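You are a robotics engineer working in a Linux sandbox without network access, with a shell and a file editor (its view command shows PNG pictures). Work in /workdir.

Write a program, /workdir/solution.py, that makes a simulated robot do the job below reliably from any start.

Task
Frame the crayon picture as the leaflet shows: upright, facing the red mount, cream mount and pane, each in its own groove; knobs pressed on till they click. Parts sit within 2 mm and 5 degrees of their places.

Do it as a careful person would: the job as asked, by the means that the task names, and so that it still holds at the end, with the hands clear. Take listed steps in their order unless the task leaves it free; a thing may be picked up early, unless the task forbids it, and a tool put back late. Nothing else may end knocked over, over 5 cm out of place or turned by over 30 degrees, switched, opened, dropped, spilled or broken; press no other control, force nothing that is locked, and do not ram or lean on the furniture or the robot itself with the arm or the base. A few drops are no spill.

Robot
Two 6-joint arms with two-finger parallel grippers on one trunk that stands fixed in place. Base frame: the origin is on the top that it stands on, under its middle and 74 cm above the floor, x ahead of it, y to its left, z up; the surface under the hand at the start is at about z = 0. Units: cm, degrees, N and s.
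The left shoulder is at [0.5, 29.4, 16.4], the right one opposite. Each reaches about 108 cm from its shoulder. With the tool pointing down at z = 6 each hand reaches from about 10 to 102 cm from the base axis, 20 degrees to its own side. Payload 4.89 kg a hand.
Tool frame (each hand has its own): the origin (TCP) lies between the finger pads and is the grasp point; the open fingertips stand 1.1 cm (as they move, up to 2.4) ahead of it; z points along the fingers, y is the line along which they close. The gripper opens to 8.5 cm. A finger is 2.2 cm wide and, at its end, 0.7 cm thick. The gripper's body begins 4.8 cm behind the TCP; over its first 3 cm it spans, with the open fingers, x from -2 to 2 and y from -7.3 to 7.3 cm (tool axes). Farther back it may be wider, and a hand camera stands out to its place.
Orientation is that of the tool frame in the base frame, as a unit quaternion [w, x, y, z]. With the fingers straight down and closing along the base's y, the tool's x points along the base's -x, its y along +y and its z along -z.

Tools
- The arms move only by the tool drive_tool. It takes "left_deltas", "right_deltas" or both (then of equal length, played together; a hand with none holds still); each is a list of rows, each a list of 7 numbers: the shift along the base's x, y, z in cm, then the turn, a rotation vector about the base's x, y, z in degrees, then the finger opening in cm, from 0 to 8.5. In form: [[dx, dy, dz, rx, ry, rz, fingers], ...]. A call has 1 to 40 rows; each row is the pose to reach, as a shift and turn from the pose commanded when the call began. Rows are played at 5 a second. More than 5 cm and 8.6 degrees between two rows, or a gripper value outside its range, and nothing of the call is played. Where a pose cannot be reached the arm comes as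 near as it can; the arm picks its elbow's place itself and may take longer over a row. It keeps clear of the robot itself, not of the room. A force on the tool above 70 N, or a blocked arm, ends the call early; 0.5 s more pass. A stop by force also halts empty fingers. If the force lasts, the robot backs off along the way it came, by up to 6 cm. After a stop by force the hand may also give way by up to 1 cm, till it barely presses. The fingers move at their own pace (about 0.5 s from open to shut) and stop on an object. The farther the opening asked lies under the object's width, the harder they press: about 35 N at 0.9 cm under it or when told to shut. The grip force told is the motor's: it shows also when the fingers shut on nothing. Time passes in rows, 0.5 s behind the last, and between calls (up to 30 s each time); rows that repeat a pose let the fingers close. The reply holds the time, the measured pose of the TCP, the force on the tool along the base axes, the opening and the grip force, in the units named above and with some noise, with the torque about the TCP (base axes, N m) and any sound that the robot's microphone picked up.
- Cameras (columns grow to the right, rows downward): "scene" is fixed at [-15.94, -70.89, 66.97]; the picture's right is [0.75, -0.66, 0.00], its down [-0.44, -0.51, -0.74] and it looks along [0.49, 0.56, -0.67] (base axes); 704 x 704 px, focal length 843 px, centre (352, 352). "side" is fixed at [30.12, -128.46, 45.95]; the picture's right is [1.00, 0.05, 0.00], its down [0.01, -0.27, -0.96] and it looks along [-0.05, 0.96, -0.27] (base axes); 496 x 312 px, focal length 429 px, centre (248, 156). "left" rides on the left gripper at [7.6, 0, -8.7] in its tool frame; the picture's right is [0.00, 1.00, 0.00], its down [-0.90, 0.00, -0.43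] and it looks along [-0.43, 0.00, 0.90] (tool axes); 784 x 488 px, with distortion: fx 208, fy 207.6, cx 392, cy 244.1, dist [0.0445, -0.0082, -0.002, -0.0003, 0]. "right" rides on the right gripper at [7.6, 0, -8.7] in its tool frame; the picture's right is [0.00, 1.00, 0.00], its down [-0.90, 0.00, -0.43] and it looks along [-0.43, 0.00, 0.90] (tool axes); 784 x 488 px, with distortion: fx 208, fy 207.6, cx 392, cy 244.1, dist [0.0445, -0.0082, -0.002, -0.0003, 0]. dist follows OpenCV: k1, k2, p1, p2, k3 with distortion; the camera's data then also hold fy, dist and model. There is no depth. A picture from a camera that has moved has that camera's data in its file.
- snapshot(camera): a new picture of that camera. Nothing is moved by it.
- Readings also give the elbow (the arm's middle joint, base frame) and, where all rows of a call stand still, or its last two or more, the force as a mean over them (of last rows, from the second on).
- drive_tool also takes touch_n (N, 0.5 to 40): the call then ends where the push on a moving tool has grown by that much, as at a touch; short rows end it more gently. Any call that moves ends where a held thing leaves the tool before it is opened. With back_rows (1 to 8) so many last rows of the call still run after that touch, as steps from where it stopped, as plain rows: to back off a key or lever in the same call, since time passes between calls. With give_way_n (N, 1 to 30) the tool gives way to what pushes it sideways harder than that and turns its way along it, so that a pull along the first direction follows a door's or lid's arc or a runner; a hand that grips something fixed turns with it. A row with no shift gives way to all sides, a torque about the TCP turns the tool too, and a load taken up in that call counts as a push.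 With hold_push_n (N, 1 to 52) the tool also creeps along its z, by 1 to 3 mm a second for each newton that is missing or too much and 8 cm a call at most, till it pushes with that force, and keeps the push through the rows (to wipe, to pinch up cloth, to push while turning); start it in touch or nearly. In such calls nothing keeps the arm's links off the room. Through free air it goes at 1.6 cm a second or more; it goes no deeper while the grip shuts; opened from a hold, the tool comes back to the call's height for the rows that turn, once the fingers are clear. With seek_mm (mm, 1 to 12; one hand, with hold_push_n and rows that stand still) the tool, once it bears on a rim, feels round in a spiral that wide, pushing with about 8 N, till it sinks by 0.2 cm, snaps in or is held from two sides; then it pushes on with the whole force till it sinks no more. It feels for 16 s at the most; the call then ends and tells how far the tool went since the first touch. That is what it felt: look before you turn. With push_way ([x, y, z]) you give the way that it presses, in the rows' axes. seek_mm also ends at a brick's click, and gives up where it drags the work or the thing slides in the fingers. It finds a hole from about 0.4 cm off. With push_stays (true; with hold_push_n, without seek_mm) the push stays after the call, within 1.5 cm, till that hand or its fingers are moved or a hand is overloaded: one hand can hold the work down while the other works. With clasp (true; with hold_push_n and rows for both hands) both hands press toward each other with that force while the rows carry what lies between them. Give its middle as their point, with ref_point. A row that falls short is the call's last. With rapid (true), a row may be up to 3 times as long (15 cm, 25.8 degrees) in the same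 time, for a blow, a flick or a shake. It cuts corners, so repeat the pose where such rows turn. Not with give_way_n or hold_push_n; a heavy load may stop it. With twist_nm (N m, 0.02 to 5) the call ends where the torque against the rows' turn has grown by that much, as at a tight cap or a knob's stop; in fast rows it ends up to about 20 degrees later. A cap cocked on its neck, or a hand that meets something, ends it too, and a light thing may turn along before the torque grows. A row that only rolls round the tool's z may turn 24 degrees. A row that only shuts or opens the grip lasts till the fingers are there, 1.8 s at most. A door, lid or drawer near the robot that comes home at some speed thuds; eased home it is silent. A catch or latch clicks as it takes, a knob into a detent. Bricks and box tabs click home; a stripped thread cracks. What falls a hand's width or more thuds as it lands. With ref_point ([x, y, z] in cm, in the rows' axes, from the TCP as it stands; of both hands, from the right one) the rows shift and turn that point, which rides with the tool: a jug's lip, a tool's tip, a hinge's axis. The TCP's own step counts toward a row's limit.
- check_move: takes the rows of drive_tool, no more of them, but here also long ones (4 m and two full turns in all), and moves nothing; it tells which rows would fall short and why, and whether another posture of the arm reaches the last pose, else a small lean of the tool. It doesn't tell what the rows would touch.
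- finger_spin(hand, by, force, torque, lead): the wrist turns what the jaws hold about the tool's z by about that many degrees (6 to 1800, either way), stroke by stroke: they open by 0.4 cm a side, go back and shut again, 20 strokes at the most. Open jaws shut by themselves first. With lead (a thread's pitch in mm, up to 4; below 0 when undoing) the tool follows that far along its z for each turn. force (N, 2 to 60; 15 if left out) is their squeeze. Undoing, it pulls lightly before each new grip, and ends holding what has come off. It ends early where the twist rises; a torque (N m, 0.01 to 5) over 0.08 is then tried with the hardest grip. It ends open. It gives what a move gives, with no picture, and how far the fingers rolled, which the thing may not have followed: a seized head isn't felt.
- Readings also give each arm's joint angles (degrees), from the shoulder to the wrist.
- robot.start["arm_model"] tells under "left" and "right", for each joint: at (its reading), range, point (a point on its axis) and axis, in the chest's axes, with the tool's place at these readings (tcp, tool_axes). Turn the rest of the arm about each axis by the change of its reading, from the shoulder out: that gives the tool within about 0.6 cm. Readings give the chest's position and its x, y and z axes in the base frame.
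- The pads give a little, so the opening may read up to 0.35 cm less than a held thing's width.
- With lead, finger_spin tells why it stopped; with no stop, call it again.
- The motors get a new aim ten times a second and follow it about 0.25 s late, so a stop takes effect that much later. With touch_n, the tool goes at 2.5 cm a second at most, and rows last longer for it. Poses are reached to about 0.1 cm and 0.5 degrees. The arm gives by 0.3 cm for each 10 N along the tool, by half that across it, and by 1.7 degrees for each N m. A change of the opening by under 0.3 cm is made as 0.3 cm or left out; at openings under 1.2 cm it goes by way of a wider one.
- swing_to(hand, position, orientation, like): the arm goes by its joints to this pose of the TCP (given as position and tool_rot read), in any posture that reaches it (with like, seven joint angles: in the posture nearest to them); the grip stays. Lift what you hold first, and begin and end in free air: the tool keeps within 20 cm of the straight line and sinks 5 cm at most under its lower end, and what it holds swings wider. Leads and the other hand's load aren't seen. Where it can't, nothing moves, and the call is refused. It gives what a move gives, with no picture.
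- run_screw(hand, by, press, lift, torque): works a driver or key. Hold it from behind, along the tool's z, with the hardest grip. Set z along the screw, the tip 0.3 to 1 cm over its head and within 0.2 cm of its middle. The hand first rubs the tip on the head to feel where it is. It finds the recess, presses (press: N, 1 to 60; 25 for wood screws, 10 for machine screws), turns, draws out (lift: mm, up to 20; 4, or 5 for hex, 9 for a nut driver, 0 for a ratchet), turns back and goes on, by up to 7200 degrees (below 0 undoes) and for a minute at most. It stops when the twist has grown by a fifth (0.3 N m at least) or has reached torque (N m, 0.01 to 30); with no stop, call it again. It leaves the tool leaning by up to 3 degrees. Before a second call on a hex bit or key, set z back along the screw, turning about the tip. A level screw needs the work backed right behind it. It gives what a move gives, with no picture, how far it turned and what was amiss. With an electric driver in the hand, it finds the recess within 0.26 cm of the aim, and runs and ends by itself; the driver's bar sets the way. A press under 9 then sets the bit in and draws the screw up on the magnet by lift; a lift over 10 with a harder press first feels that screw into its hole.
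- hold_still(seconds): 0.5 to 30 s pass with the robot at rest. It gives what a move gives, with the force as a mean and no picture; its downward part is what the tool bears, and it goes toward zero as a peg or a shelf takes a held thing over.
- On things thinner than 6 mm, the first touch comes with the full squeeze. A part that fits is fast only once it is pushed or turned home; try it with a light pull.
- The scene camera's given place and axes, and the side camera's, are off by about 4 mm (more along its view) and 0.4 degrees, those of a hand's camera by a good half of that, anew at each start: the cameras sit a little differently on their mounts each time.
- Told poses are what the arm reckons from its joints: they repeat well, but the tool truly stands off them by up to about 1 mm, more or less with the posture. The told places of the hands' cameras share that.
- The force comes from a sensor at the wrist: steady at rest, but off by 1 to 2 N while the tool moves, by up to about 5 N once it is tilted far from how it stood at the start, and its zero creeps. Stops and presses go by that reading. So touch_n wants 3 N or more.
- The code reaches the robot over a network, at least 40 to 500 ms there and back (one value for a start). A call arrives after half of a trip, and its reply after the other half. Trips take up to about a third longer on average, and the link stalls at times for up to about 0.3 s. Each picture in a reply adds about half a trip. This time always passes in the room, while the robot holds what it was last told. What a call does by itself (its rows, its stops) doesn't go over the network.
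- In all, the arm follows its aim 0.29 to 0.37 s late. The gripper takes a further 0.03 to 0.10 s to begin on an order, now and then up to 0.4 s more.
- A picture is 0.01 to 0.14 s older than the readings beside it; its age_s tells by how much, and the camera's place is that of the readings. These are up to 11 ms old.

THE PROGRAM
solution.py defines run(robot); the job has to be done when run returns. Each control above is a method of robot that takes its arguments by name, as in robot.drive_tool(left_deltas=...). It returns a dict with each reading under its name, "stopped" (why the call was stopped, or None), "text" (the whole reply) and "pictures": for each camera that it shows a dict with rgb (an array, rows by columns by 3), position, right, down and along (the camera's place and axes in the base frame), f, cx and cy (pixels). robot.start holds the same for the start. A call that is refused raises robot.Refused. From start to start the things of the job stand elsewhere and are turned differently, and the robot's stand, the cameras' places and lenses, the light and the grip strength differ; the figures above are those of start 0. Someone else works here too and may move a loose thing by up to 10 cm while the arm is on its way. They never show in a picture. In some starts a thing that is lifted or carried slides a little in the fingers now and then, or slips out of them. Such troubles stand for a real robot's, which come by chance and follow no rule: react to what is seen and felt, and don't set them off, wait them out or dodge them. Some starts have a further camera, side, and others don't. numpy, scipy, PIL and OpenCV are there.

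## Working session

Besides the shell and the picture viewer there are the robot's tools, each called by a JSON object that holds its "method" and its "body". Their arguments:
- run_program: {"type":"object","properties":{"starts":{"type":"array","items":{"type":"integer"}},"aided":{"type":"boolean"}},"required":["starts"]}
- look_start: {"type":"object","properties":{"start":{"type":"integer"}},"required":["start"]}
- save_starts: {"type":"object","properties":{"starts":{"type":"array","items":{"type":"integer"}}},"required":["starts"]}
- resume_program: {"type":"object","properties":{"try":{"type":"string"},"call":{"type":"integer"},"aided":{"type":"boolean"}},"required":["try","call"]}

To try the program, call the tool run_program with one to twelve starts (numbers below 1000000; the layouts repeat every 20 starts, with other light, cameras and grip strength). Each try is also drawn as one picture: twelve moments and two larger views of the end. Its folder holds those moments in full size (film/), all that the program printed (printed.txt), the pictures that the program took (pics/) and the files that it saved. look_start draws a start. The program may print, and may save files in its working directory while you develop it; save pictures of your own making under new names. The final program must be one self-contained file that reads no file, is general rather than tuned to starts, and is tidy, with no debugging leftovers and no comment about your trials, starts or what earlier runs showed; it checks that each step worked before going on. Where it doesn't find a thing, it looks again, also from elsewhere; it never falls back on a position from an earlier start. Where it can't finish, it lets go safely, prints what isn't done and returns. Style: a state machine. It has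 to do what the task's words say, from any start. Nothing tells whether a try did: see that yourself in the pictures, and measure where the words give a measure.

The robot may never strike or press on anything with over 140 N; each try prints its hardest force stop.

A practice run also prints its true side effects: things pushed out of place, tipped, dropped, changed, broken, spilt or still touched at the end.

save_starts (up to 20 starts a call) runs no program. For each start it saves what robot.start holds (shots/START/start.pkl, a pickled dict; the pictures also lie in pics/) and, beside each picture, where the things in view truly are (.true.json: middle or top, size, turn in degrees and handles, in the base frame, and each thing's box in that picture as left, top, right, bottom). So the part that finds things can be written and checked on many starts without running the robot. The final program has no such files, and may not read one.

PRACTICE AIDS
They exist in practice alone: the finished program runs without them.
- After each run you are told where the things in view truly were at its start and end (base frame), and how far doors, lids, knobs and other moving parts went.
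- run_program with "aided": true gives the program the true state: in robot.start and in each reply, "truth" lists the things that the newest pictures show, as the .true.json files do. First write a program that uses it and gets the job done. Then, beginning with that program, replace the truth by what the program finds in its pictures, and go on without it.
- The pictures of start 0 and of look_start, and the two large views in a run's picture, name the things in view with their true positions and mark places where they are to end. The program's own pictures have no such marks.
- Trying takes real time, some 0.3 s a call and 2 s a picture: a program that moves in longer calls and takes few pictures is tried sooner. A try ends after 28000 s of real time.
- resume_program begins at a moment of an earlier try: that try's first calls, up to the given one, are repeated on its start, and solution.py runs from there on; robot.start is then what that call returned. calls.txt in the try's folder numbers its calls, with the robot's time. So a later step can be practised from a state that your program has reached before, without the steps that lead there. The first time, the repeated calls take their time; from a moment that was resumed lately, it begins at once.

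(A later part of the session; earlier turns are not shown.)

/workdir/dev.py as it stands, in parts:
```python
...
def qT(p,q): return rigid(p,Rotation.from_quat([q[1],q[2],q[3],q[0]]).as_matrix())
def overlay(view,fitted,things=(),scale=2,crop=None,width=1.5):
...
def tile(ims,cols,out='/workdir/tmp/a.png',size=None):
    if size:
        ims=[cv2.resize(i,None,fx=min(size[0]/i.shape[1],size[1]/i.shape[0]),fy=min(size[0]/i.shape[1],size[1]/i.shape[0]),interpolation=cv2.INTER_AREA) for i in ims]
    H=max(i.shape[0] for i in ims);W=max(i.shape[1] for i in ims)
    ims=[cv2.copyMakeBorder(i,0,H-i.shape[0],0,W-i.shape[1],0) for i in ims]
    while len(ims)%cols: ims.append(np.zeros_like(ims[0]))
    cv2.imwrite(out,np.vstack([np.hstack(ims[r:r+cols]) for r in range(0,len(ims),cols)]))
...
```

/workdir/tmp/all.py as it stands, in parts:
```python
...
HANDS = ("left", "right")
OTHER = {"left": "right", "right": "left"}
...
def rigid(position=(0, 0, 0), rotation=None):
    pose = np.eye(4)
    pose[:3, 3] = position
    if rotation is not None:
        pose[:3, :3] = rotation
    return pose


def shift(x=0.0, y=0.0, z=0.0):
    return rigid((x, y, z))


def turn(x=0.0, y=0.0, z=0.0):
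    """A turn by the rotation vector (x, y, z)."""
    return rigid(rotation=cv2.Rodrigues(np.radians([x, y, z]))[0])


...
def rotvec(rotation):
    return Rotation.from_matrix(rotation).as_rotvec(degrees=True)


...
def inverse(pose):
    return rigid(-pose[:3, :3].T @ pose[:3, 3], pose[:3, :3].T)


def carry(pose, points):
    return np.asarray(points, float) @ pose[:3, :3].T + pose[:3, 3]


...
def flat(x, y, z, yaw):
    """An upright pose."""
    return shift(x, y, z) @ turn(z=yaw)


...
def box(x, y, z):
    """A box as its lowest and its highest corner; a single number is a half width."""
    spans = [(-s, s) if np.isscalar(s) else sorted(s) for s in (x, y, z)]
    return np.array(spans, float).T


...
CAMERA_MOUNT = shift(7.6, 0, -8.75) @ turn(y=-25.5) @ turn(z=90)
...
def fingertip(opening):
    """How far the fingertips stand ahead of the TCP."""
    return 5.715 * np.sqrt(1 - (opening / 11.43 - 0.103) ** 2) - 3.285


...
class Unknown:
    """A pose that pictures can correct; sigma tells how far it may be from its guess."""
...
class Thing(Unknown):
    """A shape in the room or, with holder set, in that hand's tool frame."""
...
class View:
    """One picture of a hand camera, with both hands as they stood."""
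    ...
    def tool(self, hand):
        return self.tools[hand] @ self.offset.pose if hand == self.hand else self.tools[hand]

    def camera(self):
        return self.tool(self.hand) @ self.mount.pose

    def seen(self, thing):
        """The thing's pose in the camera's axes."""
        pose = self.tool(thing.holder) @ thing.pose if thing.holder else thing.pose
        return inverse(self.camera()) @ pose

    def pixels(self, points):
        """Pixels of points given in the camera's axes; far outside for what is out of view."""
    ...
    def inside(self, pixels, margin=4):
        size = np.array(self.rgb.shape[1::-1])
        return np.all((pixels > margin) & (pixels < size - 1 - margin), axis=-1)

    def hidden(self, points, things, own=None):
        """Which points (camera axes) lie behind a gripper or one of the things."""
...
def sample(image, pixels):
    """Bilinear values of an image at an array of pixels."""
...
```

View /workdir/tmp/a.png

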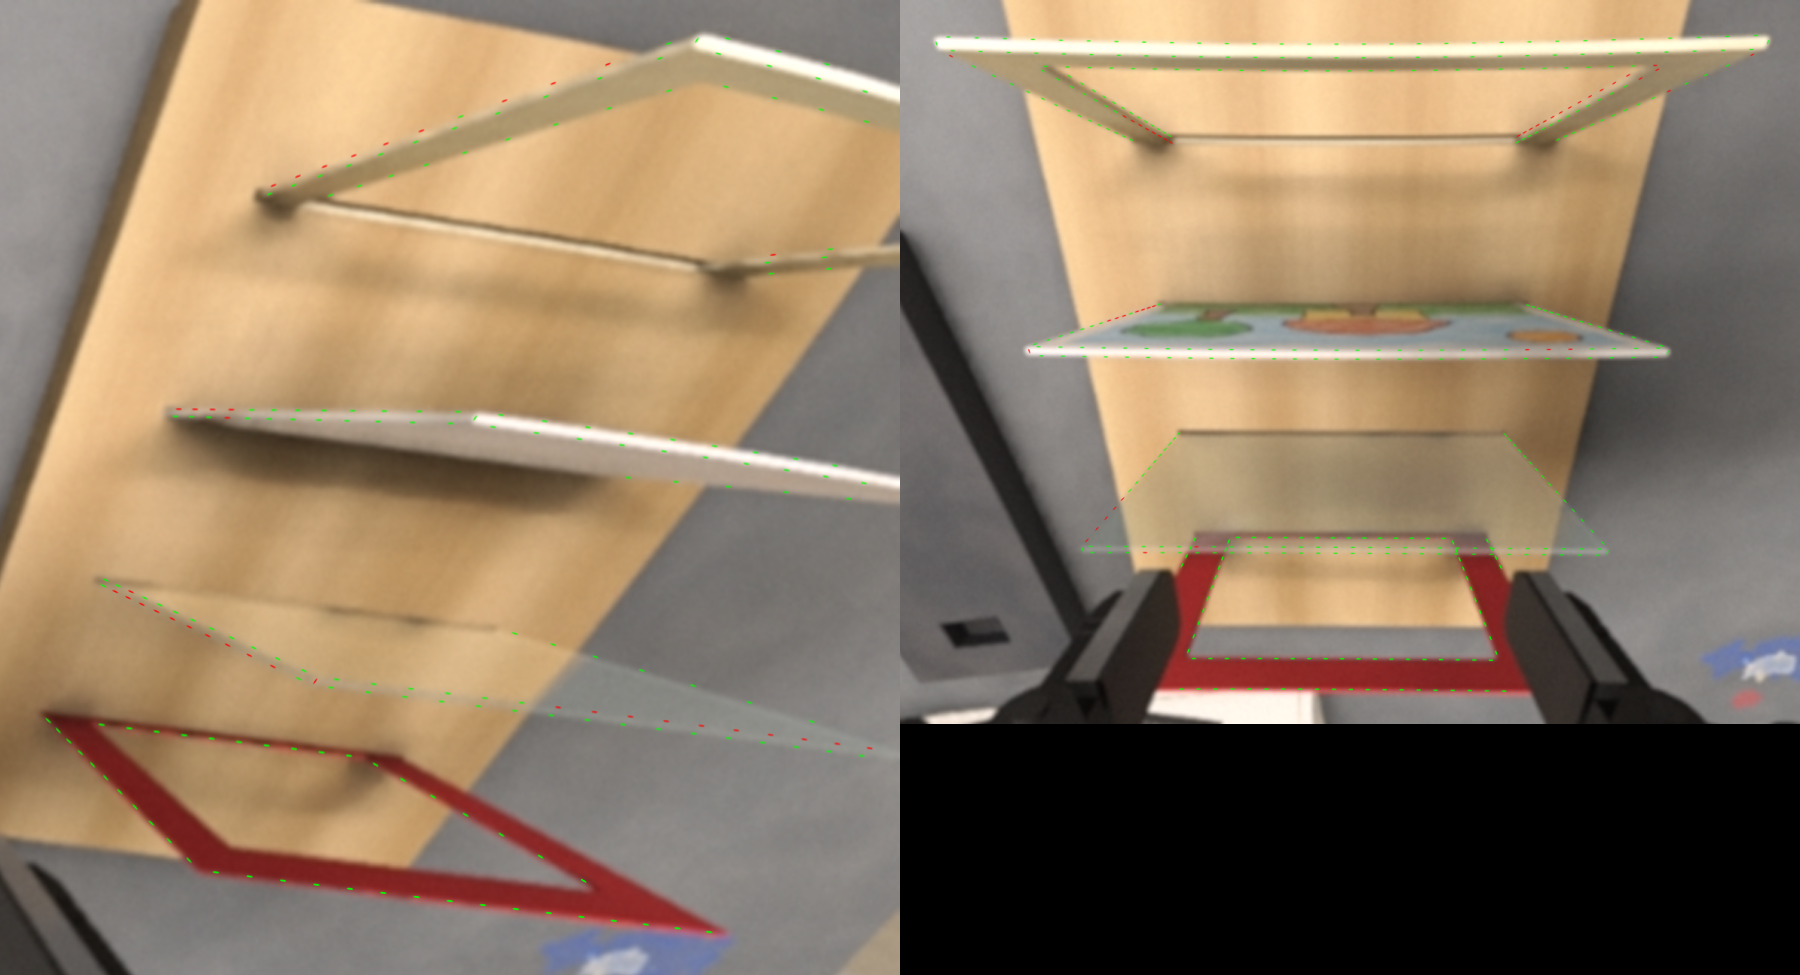

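```bash
cd /workdir && cat > src/e_arm.py <<'EOF'


# --------------------------------------------------------------------------
# The arms' bulk, to keep them off the room, each other and themselves
# --------------------------------------------------------------------------

UPPER_ARM, FOREARM, WRIST_OFFSET, WRIST_LINK, WRIST_TO_TCP = 42.5, 39.2, 13.4, 10.0, 24.2
UP = np.array([0.0, 0.0, 1.0])


def beads(start, end, radius, count):
    """Spheres (x, y, z, radius) strung from start to end."""
    return np.c_[np.linspace(start, end, count), np.full(count, radius)]


def hand_spheres(opening):
    """The gripper and its camera in the tool frame, without the finger pads."""
    half, tip = opening / 2, fingertip(opening)
    spheres = [beads((0, 0, -8.6), (0, 0, -17), 4.4, 4), [(8.0, 0, -10.3, 3.0), (5.0, 0, -12.5, 2.0)]]
    for side in (-1, 1):
        spheres += [beads((0, side * (half + 1.1), tip - 4.6), (0, side * 5.0, -6.5), 2.0, 3)]
    return np.vstack(spheres)


def pad_spheres(opening):
    half, tip = opening / 2, fingertip(opening)
    return np.vstack([beads((x, side * (half + 0.5), tip - 0.5), (x, side * (half + 0.7), tip - 3), 0.55, 3)
                      for x in (-0.6, 0.6) for side in (-1, 1)])


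def place_spheres(pose, spheres):
    return np.c_[carry(pose, spheres[:, :3]), spheres[:, 3]]


def sphere_gap(first, second):
    distance = np.linalg.norm(first[:, None, :3] - second[None, :, :3], axis=-1)
    return float((distance - first[:, None, 3] - second[None, :, 3]).min())


def box_gap(spheres, pose, boxes):
    boxes = np.array(boxes)
    local = carry(inverse(pose), spheres[:, :3])[:, None]
    beyond = np.maximum(boxes[None, :, 0] - local, local - boxes[None, :, 1])
    distance = np.linalg.norm(np.maximum(beyond, 0), axis=-1) + np.minimum(beyond.max(-1), 0)
    return float((distance - spheres[:, None, 3]).min())


class Posture:
    """Where an arm's links are, elbow up, when its tool has a given pose."""

    def __init__(self, shoulder, tool, opening):
        side, axis = np.sign(shoulder[1]), tool[:3, 2]
        wrist = tool[:3, 3] - WRIST_TO_TCP * axis
        out = (wrist - shoulder)[:2]
        span = np.linalg.norm(out)
        heading = np.arctan2(out[1], out[0]) + side * np.arcsin(min(WRIST_OFFSET / span, 1))
        ahead = np.array([np.cos(heading), np.sin(heading), 0])
        inward = side * np.array([ahead[1], -ahead[0], 0])
        link = side * np.cross(inward, axis)
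        square = np.linalg.norm(link)
        link /= max(square, 1e-6)
        knuckle = wrist - WRIST_LINK * link
        far, high = (knuckle - shoulder) @ ahead, knuckle[2] - shoulder[2]
        stretch = np.hypot(far, high)
        bend = (UPPER_ARM ** 2 + stretch ** 2 - FOREARM ** 2) / (2 * UPPER_ARM * stretch)
        rise = np.arctan2(high, far) + np.arccos(np.clip(bend, -1, 1))
        elbow = shoulder + UPPER_ARM * (np.cos(rise) * ahead + np.sin(rise) * UP)

        self.heading = side * np.degrees(heading)
        self.roll = np.degrees(np.arctan2(link @ tool[:3, 1], -link @ tool[:3, 0]))
        self.reached = (span > WRIST_OFFSET + 3 and 16 < stretch < UPPER_ARM + FOREARM - 2
                        and square > 0.35 and abs(self.roll) < 172 and np.degrees(rise) < 175)
        self.root = np.vstack([beads(shoulder - 14 * UP, shoulder + 1 * UP, 6.8, 4),
                               beads(shoulder + 4 * inward, shoulder + 15.8 * inward, 6.2, 4),
                               beads(shoulder + 13.8 * inward, elbow + 13.8 * inward, 5.2, 12)])
        self.middle = np.vstack([beads(elbow + 2 * inward, elbow + 15 * inward, 6.0, 4),
                                 beads(elbow + 0.7 * inward, knuckle - 12.7 * inward, 4.3, 12),
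                                 beads(knuckle - 14 * inward, knuckle, 4.3, 5)])
        self.end = np.vstack([beads(knuckle - link, wrist + link, 4.3, 4),
                              beads(wrist - 2 * axis, wrist + 6 * axis, 4.3, 3),
                              place_spheres(tool, hand_spheres(opening))])
        self.pads = place_spheres(tool, pad_spheres(opening))
        self.spheres = np.vstack([self.root, self.middle, self.end])

    def own_gap(self):
        return min(sphere_gap(np.vstack([self.end, self.pads]), self.root),
                   sphere_gap(self.end[7:], self.middle[:16]))
EOF
cat > t1.py <<'EOF'
exec(open('dev.py').read())
L=pickle.load(open('runs/004_start0/log.pkl','rb'))
SH={'left':np.array([6,42,16.4]),'right':np.array([6,-42,16.4])}
ok=[];bad=[];oth=[]
for h,poses,text,st in L:
    cur=qT(st[h+'_position'],st[h+'_tool_rot'])
    Ts=[cur]+[rigid(p,Rotation.from_quat(q).as_matrix()) for p,q in poses]
    o=Posture(SH[OTHER[h]],qT(st[OTHER[h]+'_position'],st[OTHER[h]+'_tool_rot']),1.5)
    g=[];go=[]
    for a,b in zip(Ts,Ts[1:]):
        for t in np.linspace(0,1,8)[1:]:
            T=rigid(a[:3,3]*(1-t)+b[:3,3]*t,(Rotation.from_rotvec(t*rotvec(b[:3,:3]@a[:3,:3].T),degrees=True).as_matrix())@a[:3,:3])
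            P=Posture(SH[h],T,1.5 if len(poses)==3 else 3.5); g.append(P.own_gap()); go.append(sphere_gap(P.spheres,o.spheres))
    if text.startswith('every'): ok.append((round(min(g),1),round(min(go),1)))
    elif "robot's body" in text: bad.append(round(min(g),1))
    elif "other arm" in text: oth.append(round(min(go),1))
    else: print(text[:150],poses[-1][0],P.reached)
print('ok own',sorted(o[0] for o in ok)[:25]);print('bad',sorted(bad)[-20:]);print('ok other',sorted(o[1] for o in ok)[:10]);print('oth',sorted(oth)[-10:])
st=L[0][3]
for h in HANDS:
    P=Posture(SH[h],qT(st[h+'_position'],st[h+'_tool_rot']),1.5);print(P.heading,P.roll,st[h+'_joint angles'])
EOF
python3 t1.py
```

```text
ok own [1.1, 1.6, 1.9, 2.4, 2.4, 2.4, 2.4, 2.4, 2.5, 2.7, 2.7, 3.0, 3.1, 3.4, 3.6, 3.8, 3.9, 3.9, 3.9, 3.9, 4.1, 4.4, 4.7, 4.7, 4.8]
bad [1.0, 1.1, 1.4, 1.4, 1.6, 2.0, 2.1, 2.1, 2.1, 2.1, 2.4, 2.4, 2.6, 2.7, 2.9, 3.1, 3.1, 3.1, 3.4, 4.1]
ok other [1.8, 2.4, 4.8, 5.3, 18.6, 22.6, 22.6, 23.9, 23.9, 26.0]
oth [-2.6, -2.6, -2.6, -2.5, -0.9, -0.9, -0.1, 0.4, 0.4, 3.2]
-5.9114606150229 -5.9114606150229 [5.9, -18.7, 0.0, 109.4, 90.7, 90.0, 5.9]
31.31232183190649 -31.426965840214745 [-31.4, -16.1, 0.0, 103.2, 87.3, 90.0, -31.5]
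```

```bash
cd /workdir && cat > src/b_shapes.py <<'EOF'


# --------------------------------------------------------------------------
# The kit's shapes
# --------------------------------------------------------------------------

class Shape:
    """What a thing looks like.

    lines: straight edges; clouds: convex bodies, of which only the outline counts;
    solids: boxes that hide what lies behind; bulk: boxes to keep clear of;
    marks: pairs of a cue (a colour or an edge) and the points that show it.
    """

    def __init__(self, lines=(), clouds=(), solids=(), bulk=None, marks=()):
        self.lines = np.array(lines, float).reshape(-1, 2, 3)
        self.clouds, self.solids, self.marks = list(clouds), list(solids), list(marks)
        self.bulk = self.solids if bulk is None else bulk

    def edges(self, eye):
        """All edges as seen from eye."""
        result = [self.lines]
        for cloud in self.clouds:
            ahead = cloud.mean(0) - eye
            across = np.linalg.svd(ahead[None])[2][1:]
            rays = cloud - eye
            image = 1e3 * (rays @ across.T) / np.maximum(rays @ ahead, 1e-3)[:, None] * np.linalg.norm(ahead)
            result.append(loop(cloud[cv2.convexHull(image.astype(np.float32), returnPoints=False)[:, 0]]))
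        return np.concatenate(result)

    def spheres(self):
        """Spheres that fill the bulk."""
        result = []
        for low, high in self.bulk:
            radius = np.clip((high - low).min() / 2, 0.3, 1.2)
            inset = np.minimum(0.7 * radius, (high - low) / 2)
            counts = np.ceil((high - low - 2 * inset) / 2.2).astype(int) + 1
            points = grid(*[np.linspace(a, b, n) for a, b, n in zip(low + inset, high - inset, counts)])
            result.append(np.c_[points, np.full(len(points), radius)])
        return np.vstack(result)


def grid(xs, ys, zs):
    return np.array(list(itertools.product(*map(np.atleast_1d, (xs, ys, zs)))), float)


def loop(corners):
    corners = np.array(corners, float)
    return np.stack([corners, np.roll(corners, -1, axis=0)], axis=1)


def ring(x, radius, z, count=14):
    angles = np.arange(count) * 2 * np.pi / count
    return np.c_[x + radius * np.cos(angles), radius * np.sin(angles), np.full(count, z)]


def lathe(x, profile):
    return np.vstack([ring(x, radius, z, 20) for radius, z in profile])


def rectangle(x, y, z, middle=0.0):
    return loop([(middle - x, -y, z), (middle + x, -y, z), (middle + x, y, z), (middle - x, y, z)])


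def box_edges(x, y, height):
    bottom, top = rectangle(x, y, 0), rectangle(x, y, height)
    return np.concatenate([bottom, top, np.stack([bottom[:, 0], top[:, 0]], axis=1)])


def outline_marks(x, y, z):
    return [("edge x", grid((-x, x), np.linspace(-0.8, 0.8, 7) * y, z)),
            ("edge y", grid(np.linspace(-0.85, 0.85, 9) * x, (-y, y), z))]


BOARD_TOP, RACK_FLOOR = 1.8, 0.6
FOOT_TOP, SOCKET_X, SOCKET_DEPTH = 2.6, 9.0, 1.6
POST_TOP, PEG_TOP, PEG_X = 13.8, 16.4, -0.3
GROOVES = (-1.05, -0.35, 0.35, 1.05)
SHEET_HALF, SHEET_TOP = 8.52, 12.08
RAIL_TOP, RAIL_HOLE_X = 1.4, 9.3
KNOB_TOP = 1.7


def board_shape():
    return Shape(box_edges(12.5, 15, BOARD_TOP), solids=[box(12.5, 15, (0, BOARD_TOP))],
                 marks=[("wood", grid((-11, -4, 3, 11), (-13.5, -12, -2, 12, 13.5), BOARD_TOP))]
                 + outline_marks(12.5, 15, BOARD_TOP))


def foot_shape():
    sockets = [rectangle(1.05, 1.85, FOOT_TOP, x) for x in (-SOCKET_X, SOCKET_X)]
    return Shape(np.concatenate([box_edges(12.5, 5.5, FOOT_TOP)[4:]] + sockets),
                 solids=[box(12.5, 5.5, (0, FOOT_TOP))],
                 marks=[("grey", grid(np.linspace(-11, 11, 7), (-4, 4), FOOT_TOP)),
                        ("edge x", grid((-10.05, -7.95, 7.95, 10.05), (-0.9, 0.9), FOOT_TOP))]
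                 + outline_marks(12.5, 5.5, FOOT_TOP))


def post_shape():
    """Upright on its origin, the grooves facing +x."""
    body = np.delete(box_edges(1, 1.8, POST_TOP), 5, axis=0)
    grooves = [[(1, y + side, 1), (1, y + side, POST_TOP - 1)] for y in GROOVES for side in (-0.135, 0.135)]
    funnels = [[(0.25, -1.3, POST_TOP), (0.25, 1.3, POST_TOP)]]
    peg = lathe(PEG_X, [(0.4, POST_TOP), (0.4, PEG_TOP - 0.1), (0.3, PEG_TOP)])
    solids = [box(1, 1.8, (0, POST_TOP)), box((PEG_X - 0.26, PEG_X + 0.26), 0.26, (POST_TOP, PEG_TOP - 0.1))]
    return Shape(np.concatenate([body, grooves, funnels]), [peg], solids,
                 marks=[("walnut", grid(0, (-1, 1), z)) for z in (2.5, 7.5, 13)])


def sheet_shape(window=None, clear=False):
    """Upright on its origin; the picture's drawing faces +y."""
    slab = box(SHEET_HALF, 0.09, (0, SHEET_TOP))
    lines, solids = (), [] if clear else [slab]
    if window:
        x, bar = SHEET_HALF - window[0], window[1]
        lines = loop([(-x, 0, bar), (x, 0, bar), (x, 0, SHEET_TOP - bar), (-x, 0, SHEET_TOP - bar)])
        solids = [box((s * (x + 0.1), s * SHEET_HALF), 0.09, (0, SHEET_TOP)) for s in (-1, 1)]
        solids += [box(SHEET_HALF, 0.09, z) for z in ((0, bar - 0.1), (SHEET_TOP - bar + 0.1, SHEET_TOP))]
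    return Shape(lines, [grid(*slab.T)], solids, [slab])


def rail_shape():
    holes = [loop(ring(x, 0.46, RAIL_TOP, 10)) for x in (-RAIL_HOLE_X, RAIL_HOLE_X)]
    return Shape(np.concatenate([box_edges(10.6, 1.8, RAIL_TOP)] + holes), solids=[box(10.6, 1.8, (0, RAIL_TOP))],
                 marks=[("walnut", grid(np.linspace(-8, 8, 9), (-0.9, 0.9), RAIL_TOP))]
                 + outline_marks(10.6, 1.8, RAIL_TOP))


def knob_shape():
    body = lathe(0, [(1.02, 0), (1.09, 0.3), (1.09, 1.1), (0.89, 1.55), (0.5, KNOB_TOP)])
    return Shape(clouds=[body], solids=[box(0.7, 0.7, (0.1, 1.4))], bulk=[box(1.1, 1.1, (0, KNOB_TOP))],
                 marks=[("brass", ring(0, 0.7, 0.9, 10)), ("not brass", ring(0, 2.2, 0.9, 10))])


def leaflet_shape():
    """The front edge along y through the origin, the page leaning back toward +x."""
    page = [(0, -21, 0.1), (0, 21, 0.1), (18.5, 21, 26.5), (18.5, -21, 26.5)]
    steps = [box((x, 20), 21.3, (0, (x + 2) * 26.5 / 18.5)) for x in np.arange(0, 18, 2.0)]
    return Shape(loop(page), bulk=steps)
EOF
cat >> dev.py <<'EOF'
def truth_things(T):
    out=[]
    for t in T:
        n,c,y=t['name'],t['centre'],t['yaw']; z=t['foot_top_z'][0]
        if 'foot' in n: out.append(Thing('foot',foot_shape(),flat(c[0],c[1],0,y)))
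        elif 'post' in n: out.append(Thing('post',post_shape(),flat(c[0],c[1],z,y)))
        elif 'rail' in n: out.append(Thing('rail',rail_shape(),flat(c[0],c[1],z,y)))
        elif 'knob' in n: out.append(Thing('knob',knob_shape(),flat(c[0],c[1],z,y)))
        elif 'board' in n: out.append(Thing('sheet board' if 'sheet' in n else 'parts board',board_shape(),flat(c[0],c[1],0,y)))
        elif 'leaflet' in n: out.append(Thing('leaflet',leaflet_shape(),flat(c[0],c[1],0,y+90)@shift(-9.65)))
        else:
            k='red' if 'red' in n else 'cream' if 'cream' in n else 'pane' if 'pane' in n else 'picture'
            sh=sheet_shape({'red':(2.05,1.52),'cream':(1.45,.92)}.get(k),k=='pane')
            out.append(Thing(k,sh,flat(*c,y)@turn(x=-t['tilt'])@shift(z=-6.04)))
    return out
def load_start(i):
    s=pickle.load(open(f'/workdir/shots/{i}/start.pkl','rb')); T={}
    for f in sorted(glob.glob(f'/workdir/shots/{i}/pics/*.true.json')):
        for t in json.load(open(f))['things']: T[(t['name'],tuple(t['centre']))]=t
    tools={h:qT(s[h+'_position'],s[h+'_tool_rot']) for h in HANDS}
    V={h:View(s['pictures'][h],h,tools,{h:8.5 for h in HANDS},Unknown(CAMERA_MOUNT)) for h in HANDS}
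    return s,truth_things(T.values()),V
EOF
cat > t1.py <<'EOF'
exec(open('dev.py').read())
import collections
D=collections.defaultdict(list)
for i in range(20):
    s,T,V=load_start(i)
    for v in V.values():
        img=cv2.GaussianBlur(v.rgb,(0,0),1)
        P=grid(np.arange(8,50,1.),np.arange(-70,70,1.),0); pc=carry(inverse(v.camera()),P); px=v.pixels(pc)
        ok=v.inside(px)&~v.hidden(pc,[]); c=sample(img,px[ok])
        lg=np.log(c+4); sat=lg.max(1)-lg.min(1); grey=np.median(c[sat<=np.percentile(sat,45)],0)
        D['grey0'].append([*np.log((grey[:2]+4)/(grey[1:]+4)),grey.mean()])
        for t in T:
            pts={'foot':grid(np.arange(-7,7),(-4,0,4),2.6),'post':np.vstack([grid((-1,1),(-1,0,1),np.arange(3,12)),grid(0,(-1.8,1.8),np.arange(3,12))]),'rail':grid(np.arange(-8,8),(-.8,.8),1.4),'knob':ring(0,.6,1.6),'parts board':grid((-11,3,10),np.arange(-13,13),1.8),'sheet board':grid((-11,3,10),np.arange(-13,13),1.8),
              'red':grid((-7.5,7.5),0,np.arange(3,10)),'cream':grid((-7.8,7.8),0,np.arange(3,10)),'picture':grid(np.arange(-6,6),.1,np.arange(3,10)),'leaflet':np.array([(18.5*k,y,26.5*k) for k in (.05,.2,.4,.6,.8) for y in (-20.3,20.3)])}.get(t.name)
            if pts is None: continue
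            pc=carry(v.seen(t),pts); px=v.pixels(pc)
            sheet=t.name in('red','cream')
            if sheet and abs(inverse(v.seen(t))[1,3])<10: continue
            ok=v.inside(px)&~v.hidden(pc,[u for u in T if not(sheet and u is t)],t)
            if ok.sum()<3: continue
            c=np.log((sample(img,px[ok])+4)/(grey+4))
            D[t.name]+=list(np.c_[c[:,0]-c[:,1],c[:,1]-c[:,2],c.mean(1)])
for k,a in D.items():
    a=np.array(a);print(f'{k:12s}',len(a),*[np.percentile(a[:,j],[3,15,50,85,97]).round(2) for j in range(3)])
ims=[]
for i in (0,3,7,12):
    s,T,V=load_start(i); v=V['left']; ims.append(overlay(v,T,T,1))
    U,W=np.meshgrid(np.arange(0,784,1.),np.arange(0,488,1.)); und=cv2.undistortPoints(np.c_[U.ravel(),W.ravel()][:,None],np.array([[208,0,391.5],[0,207.6,243.6],[0,0,1]]),np.array(v.dist))[:,0]
    m=v.hidden(np.c_[und,np.ones(len(und))]*30,[]).reshape(488,784); e=cv2.Canny(m.astype(np.uint8)*255,50,100)>0; ims[-1][e]=(255,255,0)
tile(ims,2)
EOF
python3 t1.py
```

```text
grey0        40 [-0.07 -0.05 -0.03 -0.    0.  ] [-0.05 -0.02 -0.    0.01  0.02] [ 91.18 101.52 124.09 143.48 151.43]
foot         781 [-0.    0.    0.01  0.02  0.02] [-0.04 -0.02 -0.01 -0.01  0.  ] [-0.3  -0.24 -0.13 -0.06 -0.02]
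post         1335 [0.2  0.29 0.36 0.45 0.52] [0.3  0.37 0.46 0.54 0.62] [-1.   -0.86 -0.64 -0.33 -0.05]
rail         552 [0.15 0.2  0.26 0.31 0.35] [0.06 0.12 0.17 0.22 0.28] [-0.24 -0.1   0.02  0.19  0.37]
red          63 [0.72 1.08 1.16 1.22 1.27] [-0.01  0.02  0.1   0.17  0.22] [-0.95 -0.86 -0.76 -0.66 -0.38]
leaflet      321 [0.02 0.03 0.05 0.06 0.1 ] [0.01 0.03 0.05 0.07 0.11] [-0.35  0.22  0.52  0.65  0.72]
parts board  912 [0.11 0.15 0.16 0.18 0.19] [0.24 0.25 0.27 0.31 0.33] [-0.09  0.07  0.26  0.37  0.44]
sheet board  984 [0.15 0.18 0.19 0.2  0.31] [0.26 0.29 0.33 0.35 0.37] [-0.2   0.03  0.18  0.29  0.38]
picture      289 [0.1  0.11 0.12 0.16 0.21] [0.11 0.12 0.13 0.23 0.34] [-0.82 -0.46  0.08  0.17  0.21]
knob         200 [0.06 0.12 0.22 0.3  0.36] [0.3  0.47 0.75 1.05 1.2 ] [-0.52 -0.36 -0.04  0.3   0.43]
cream        14 [0.07 0.08 0.1  0.12 0.13] [0.2  0.21 0.25 0.3  0.3 ] [-0.24 -0.13 -0.03  0.03  0.07]
```

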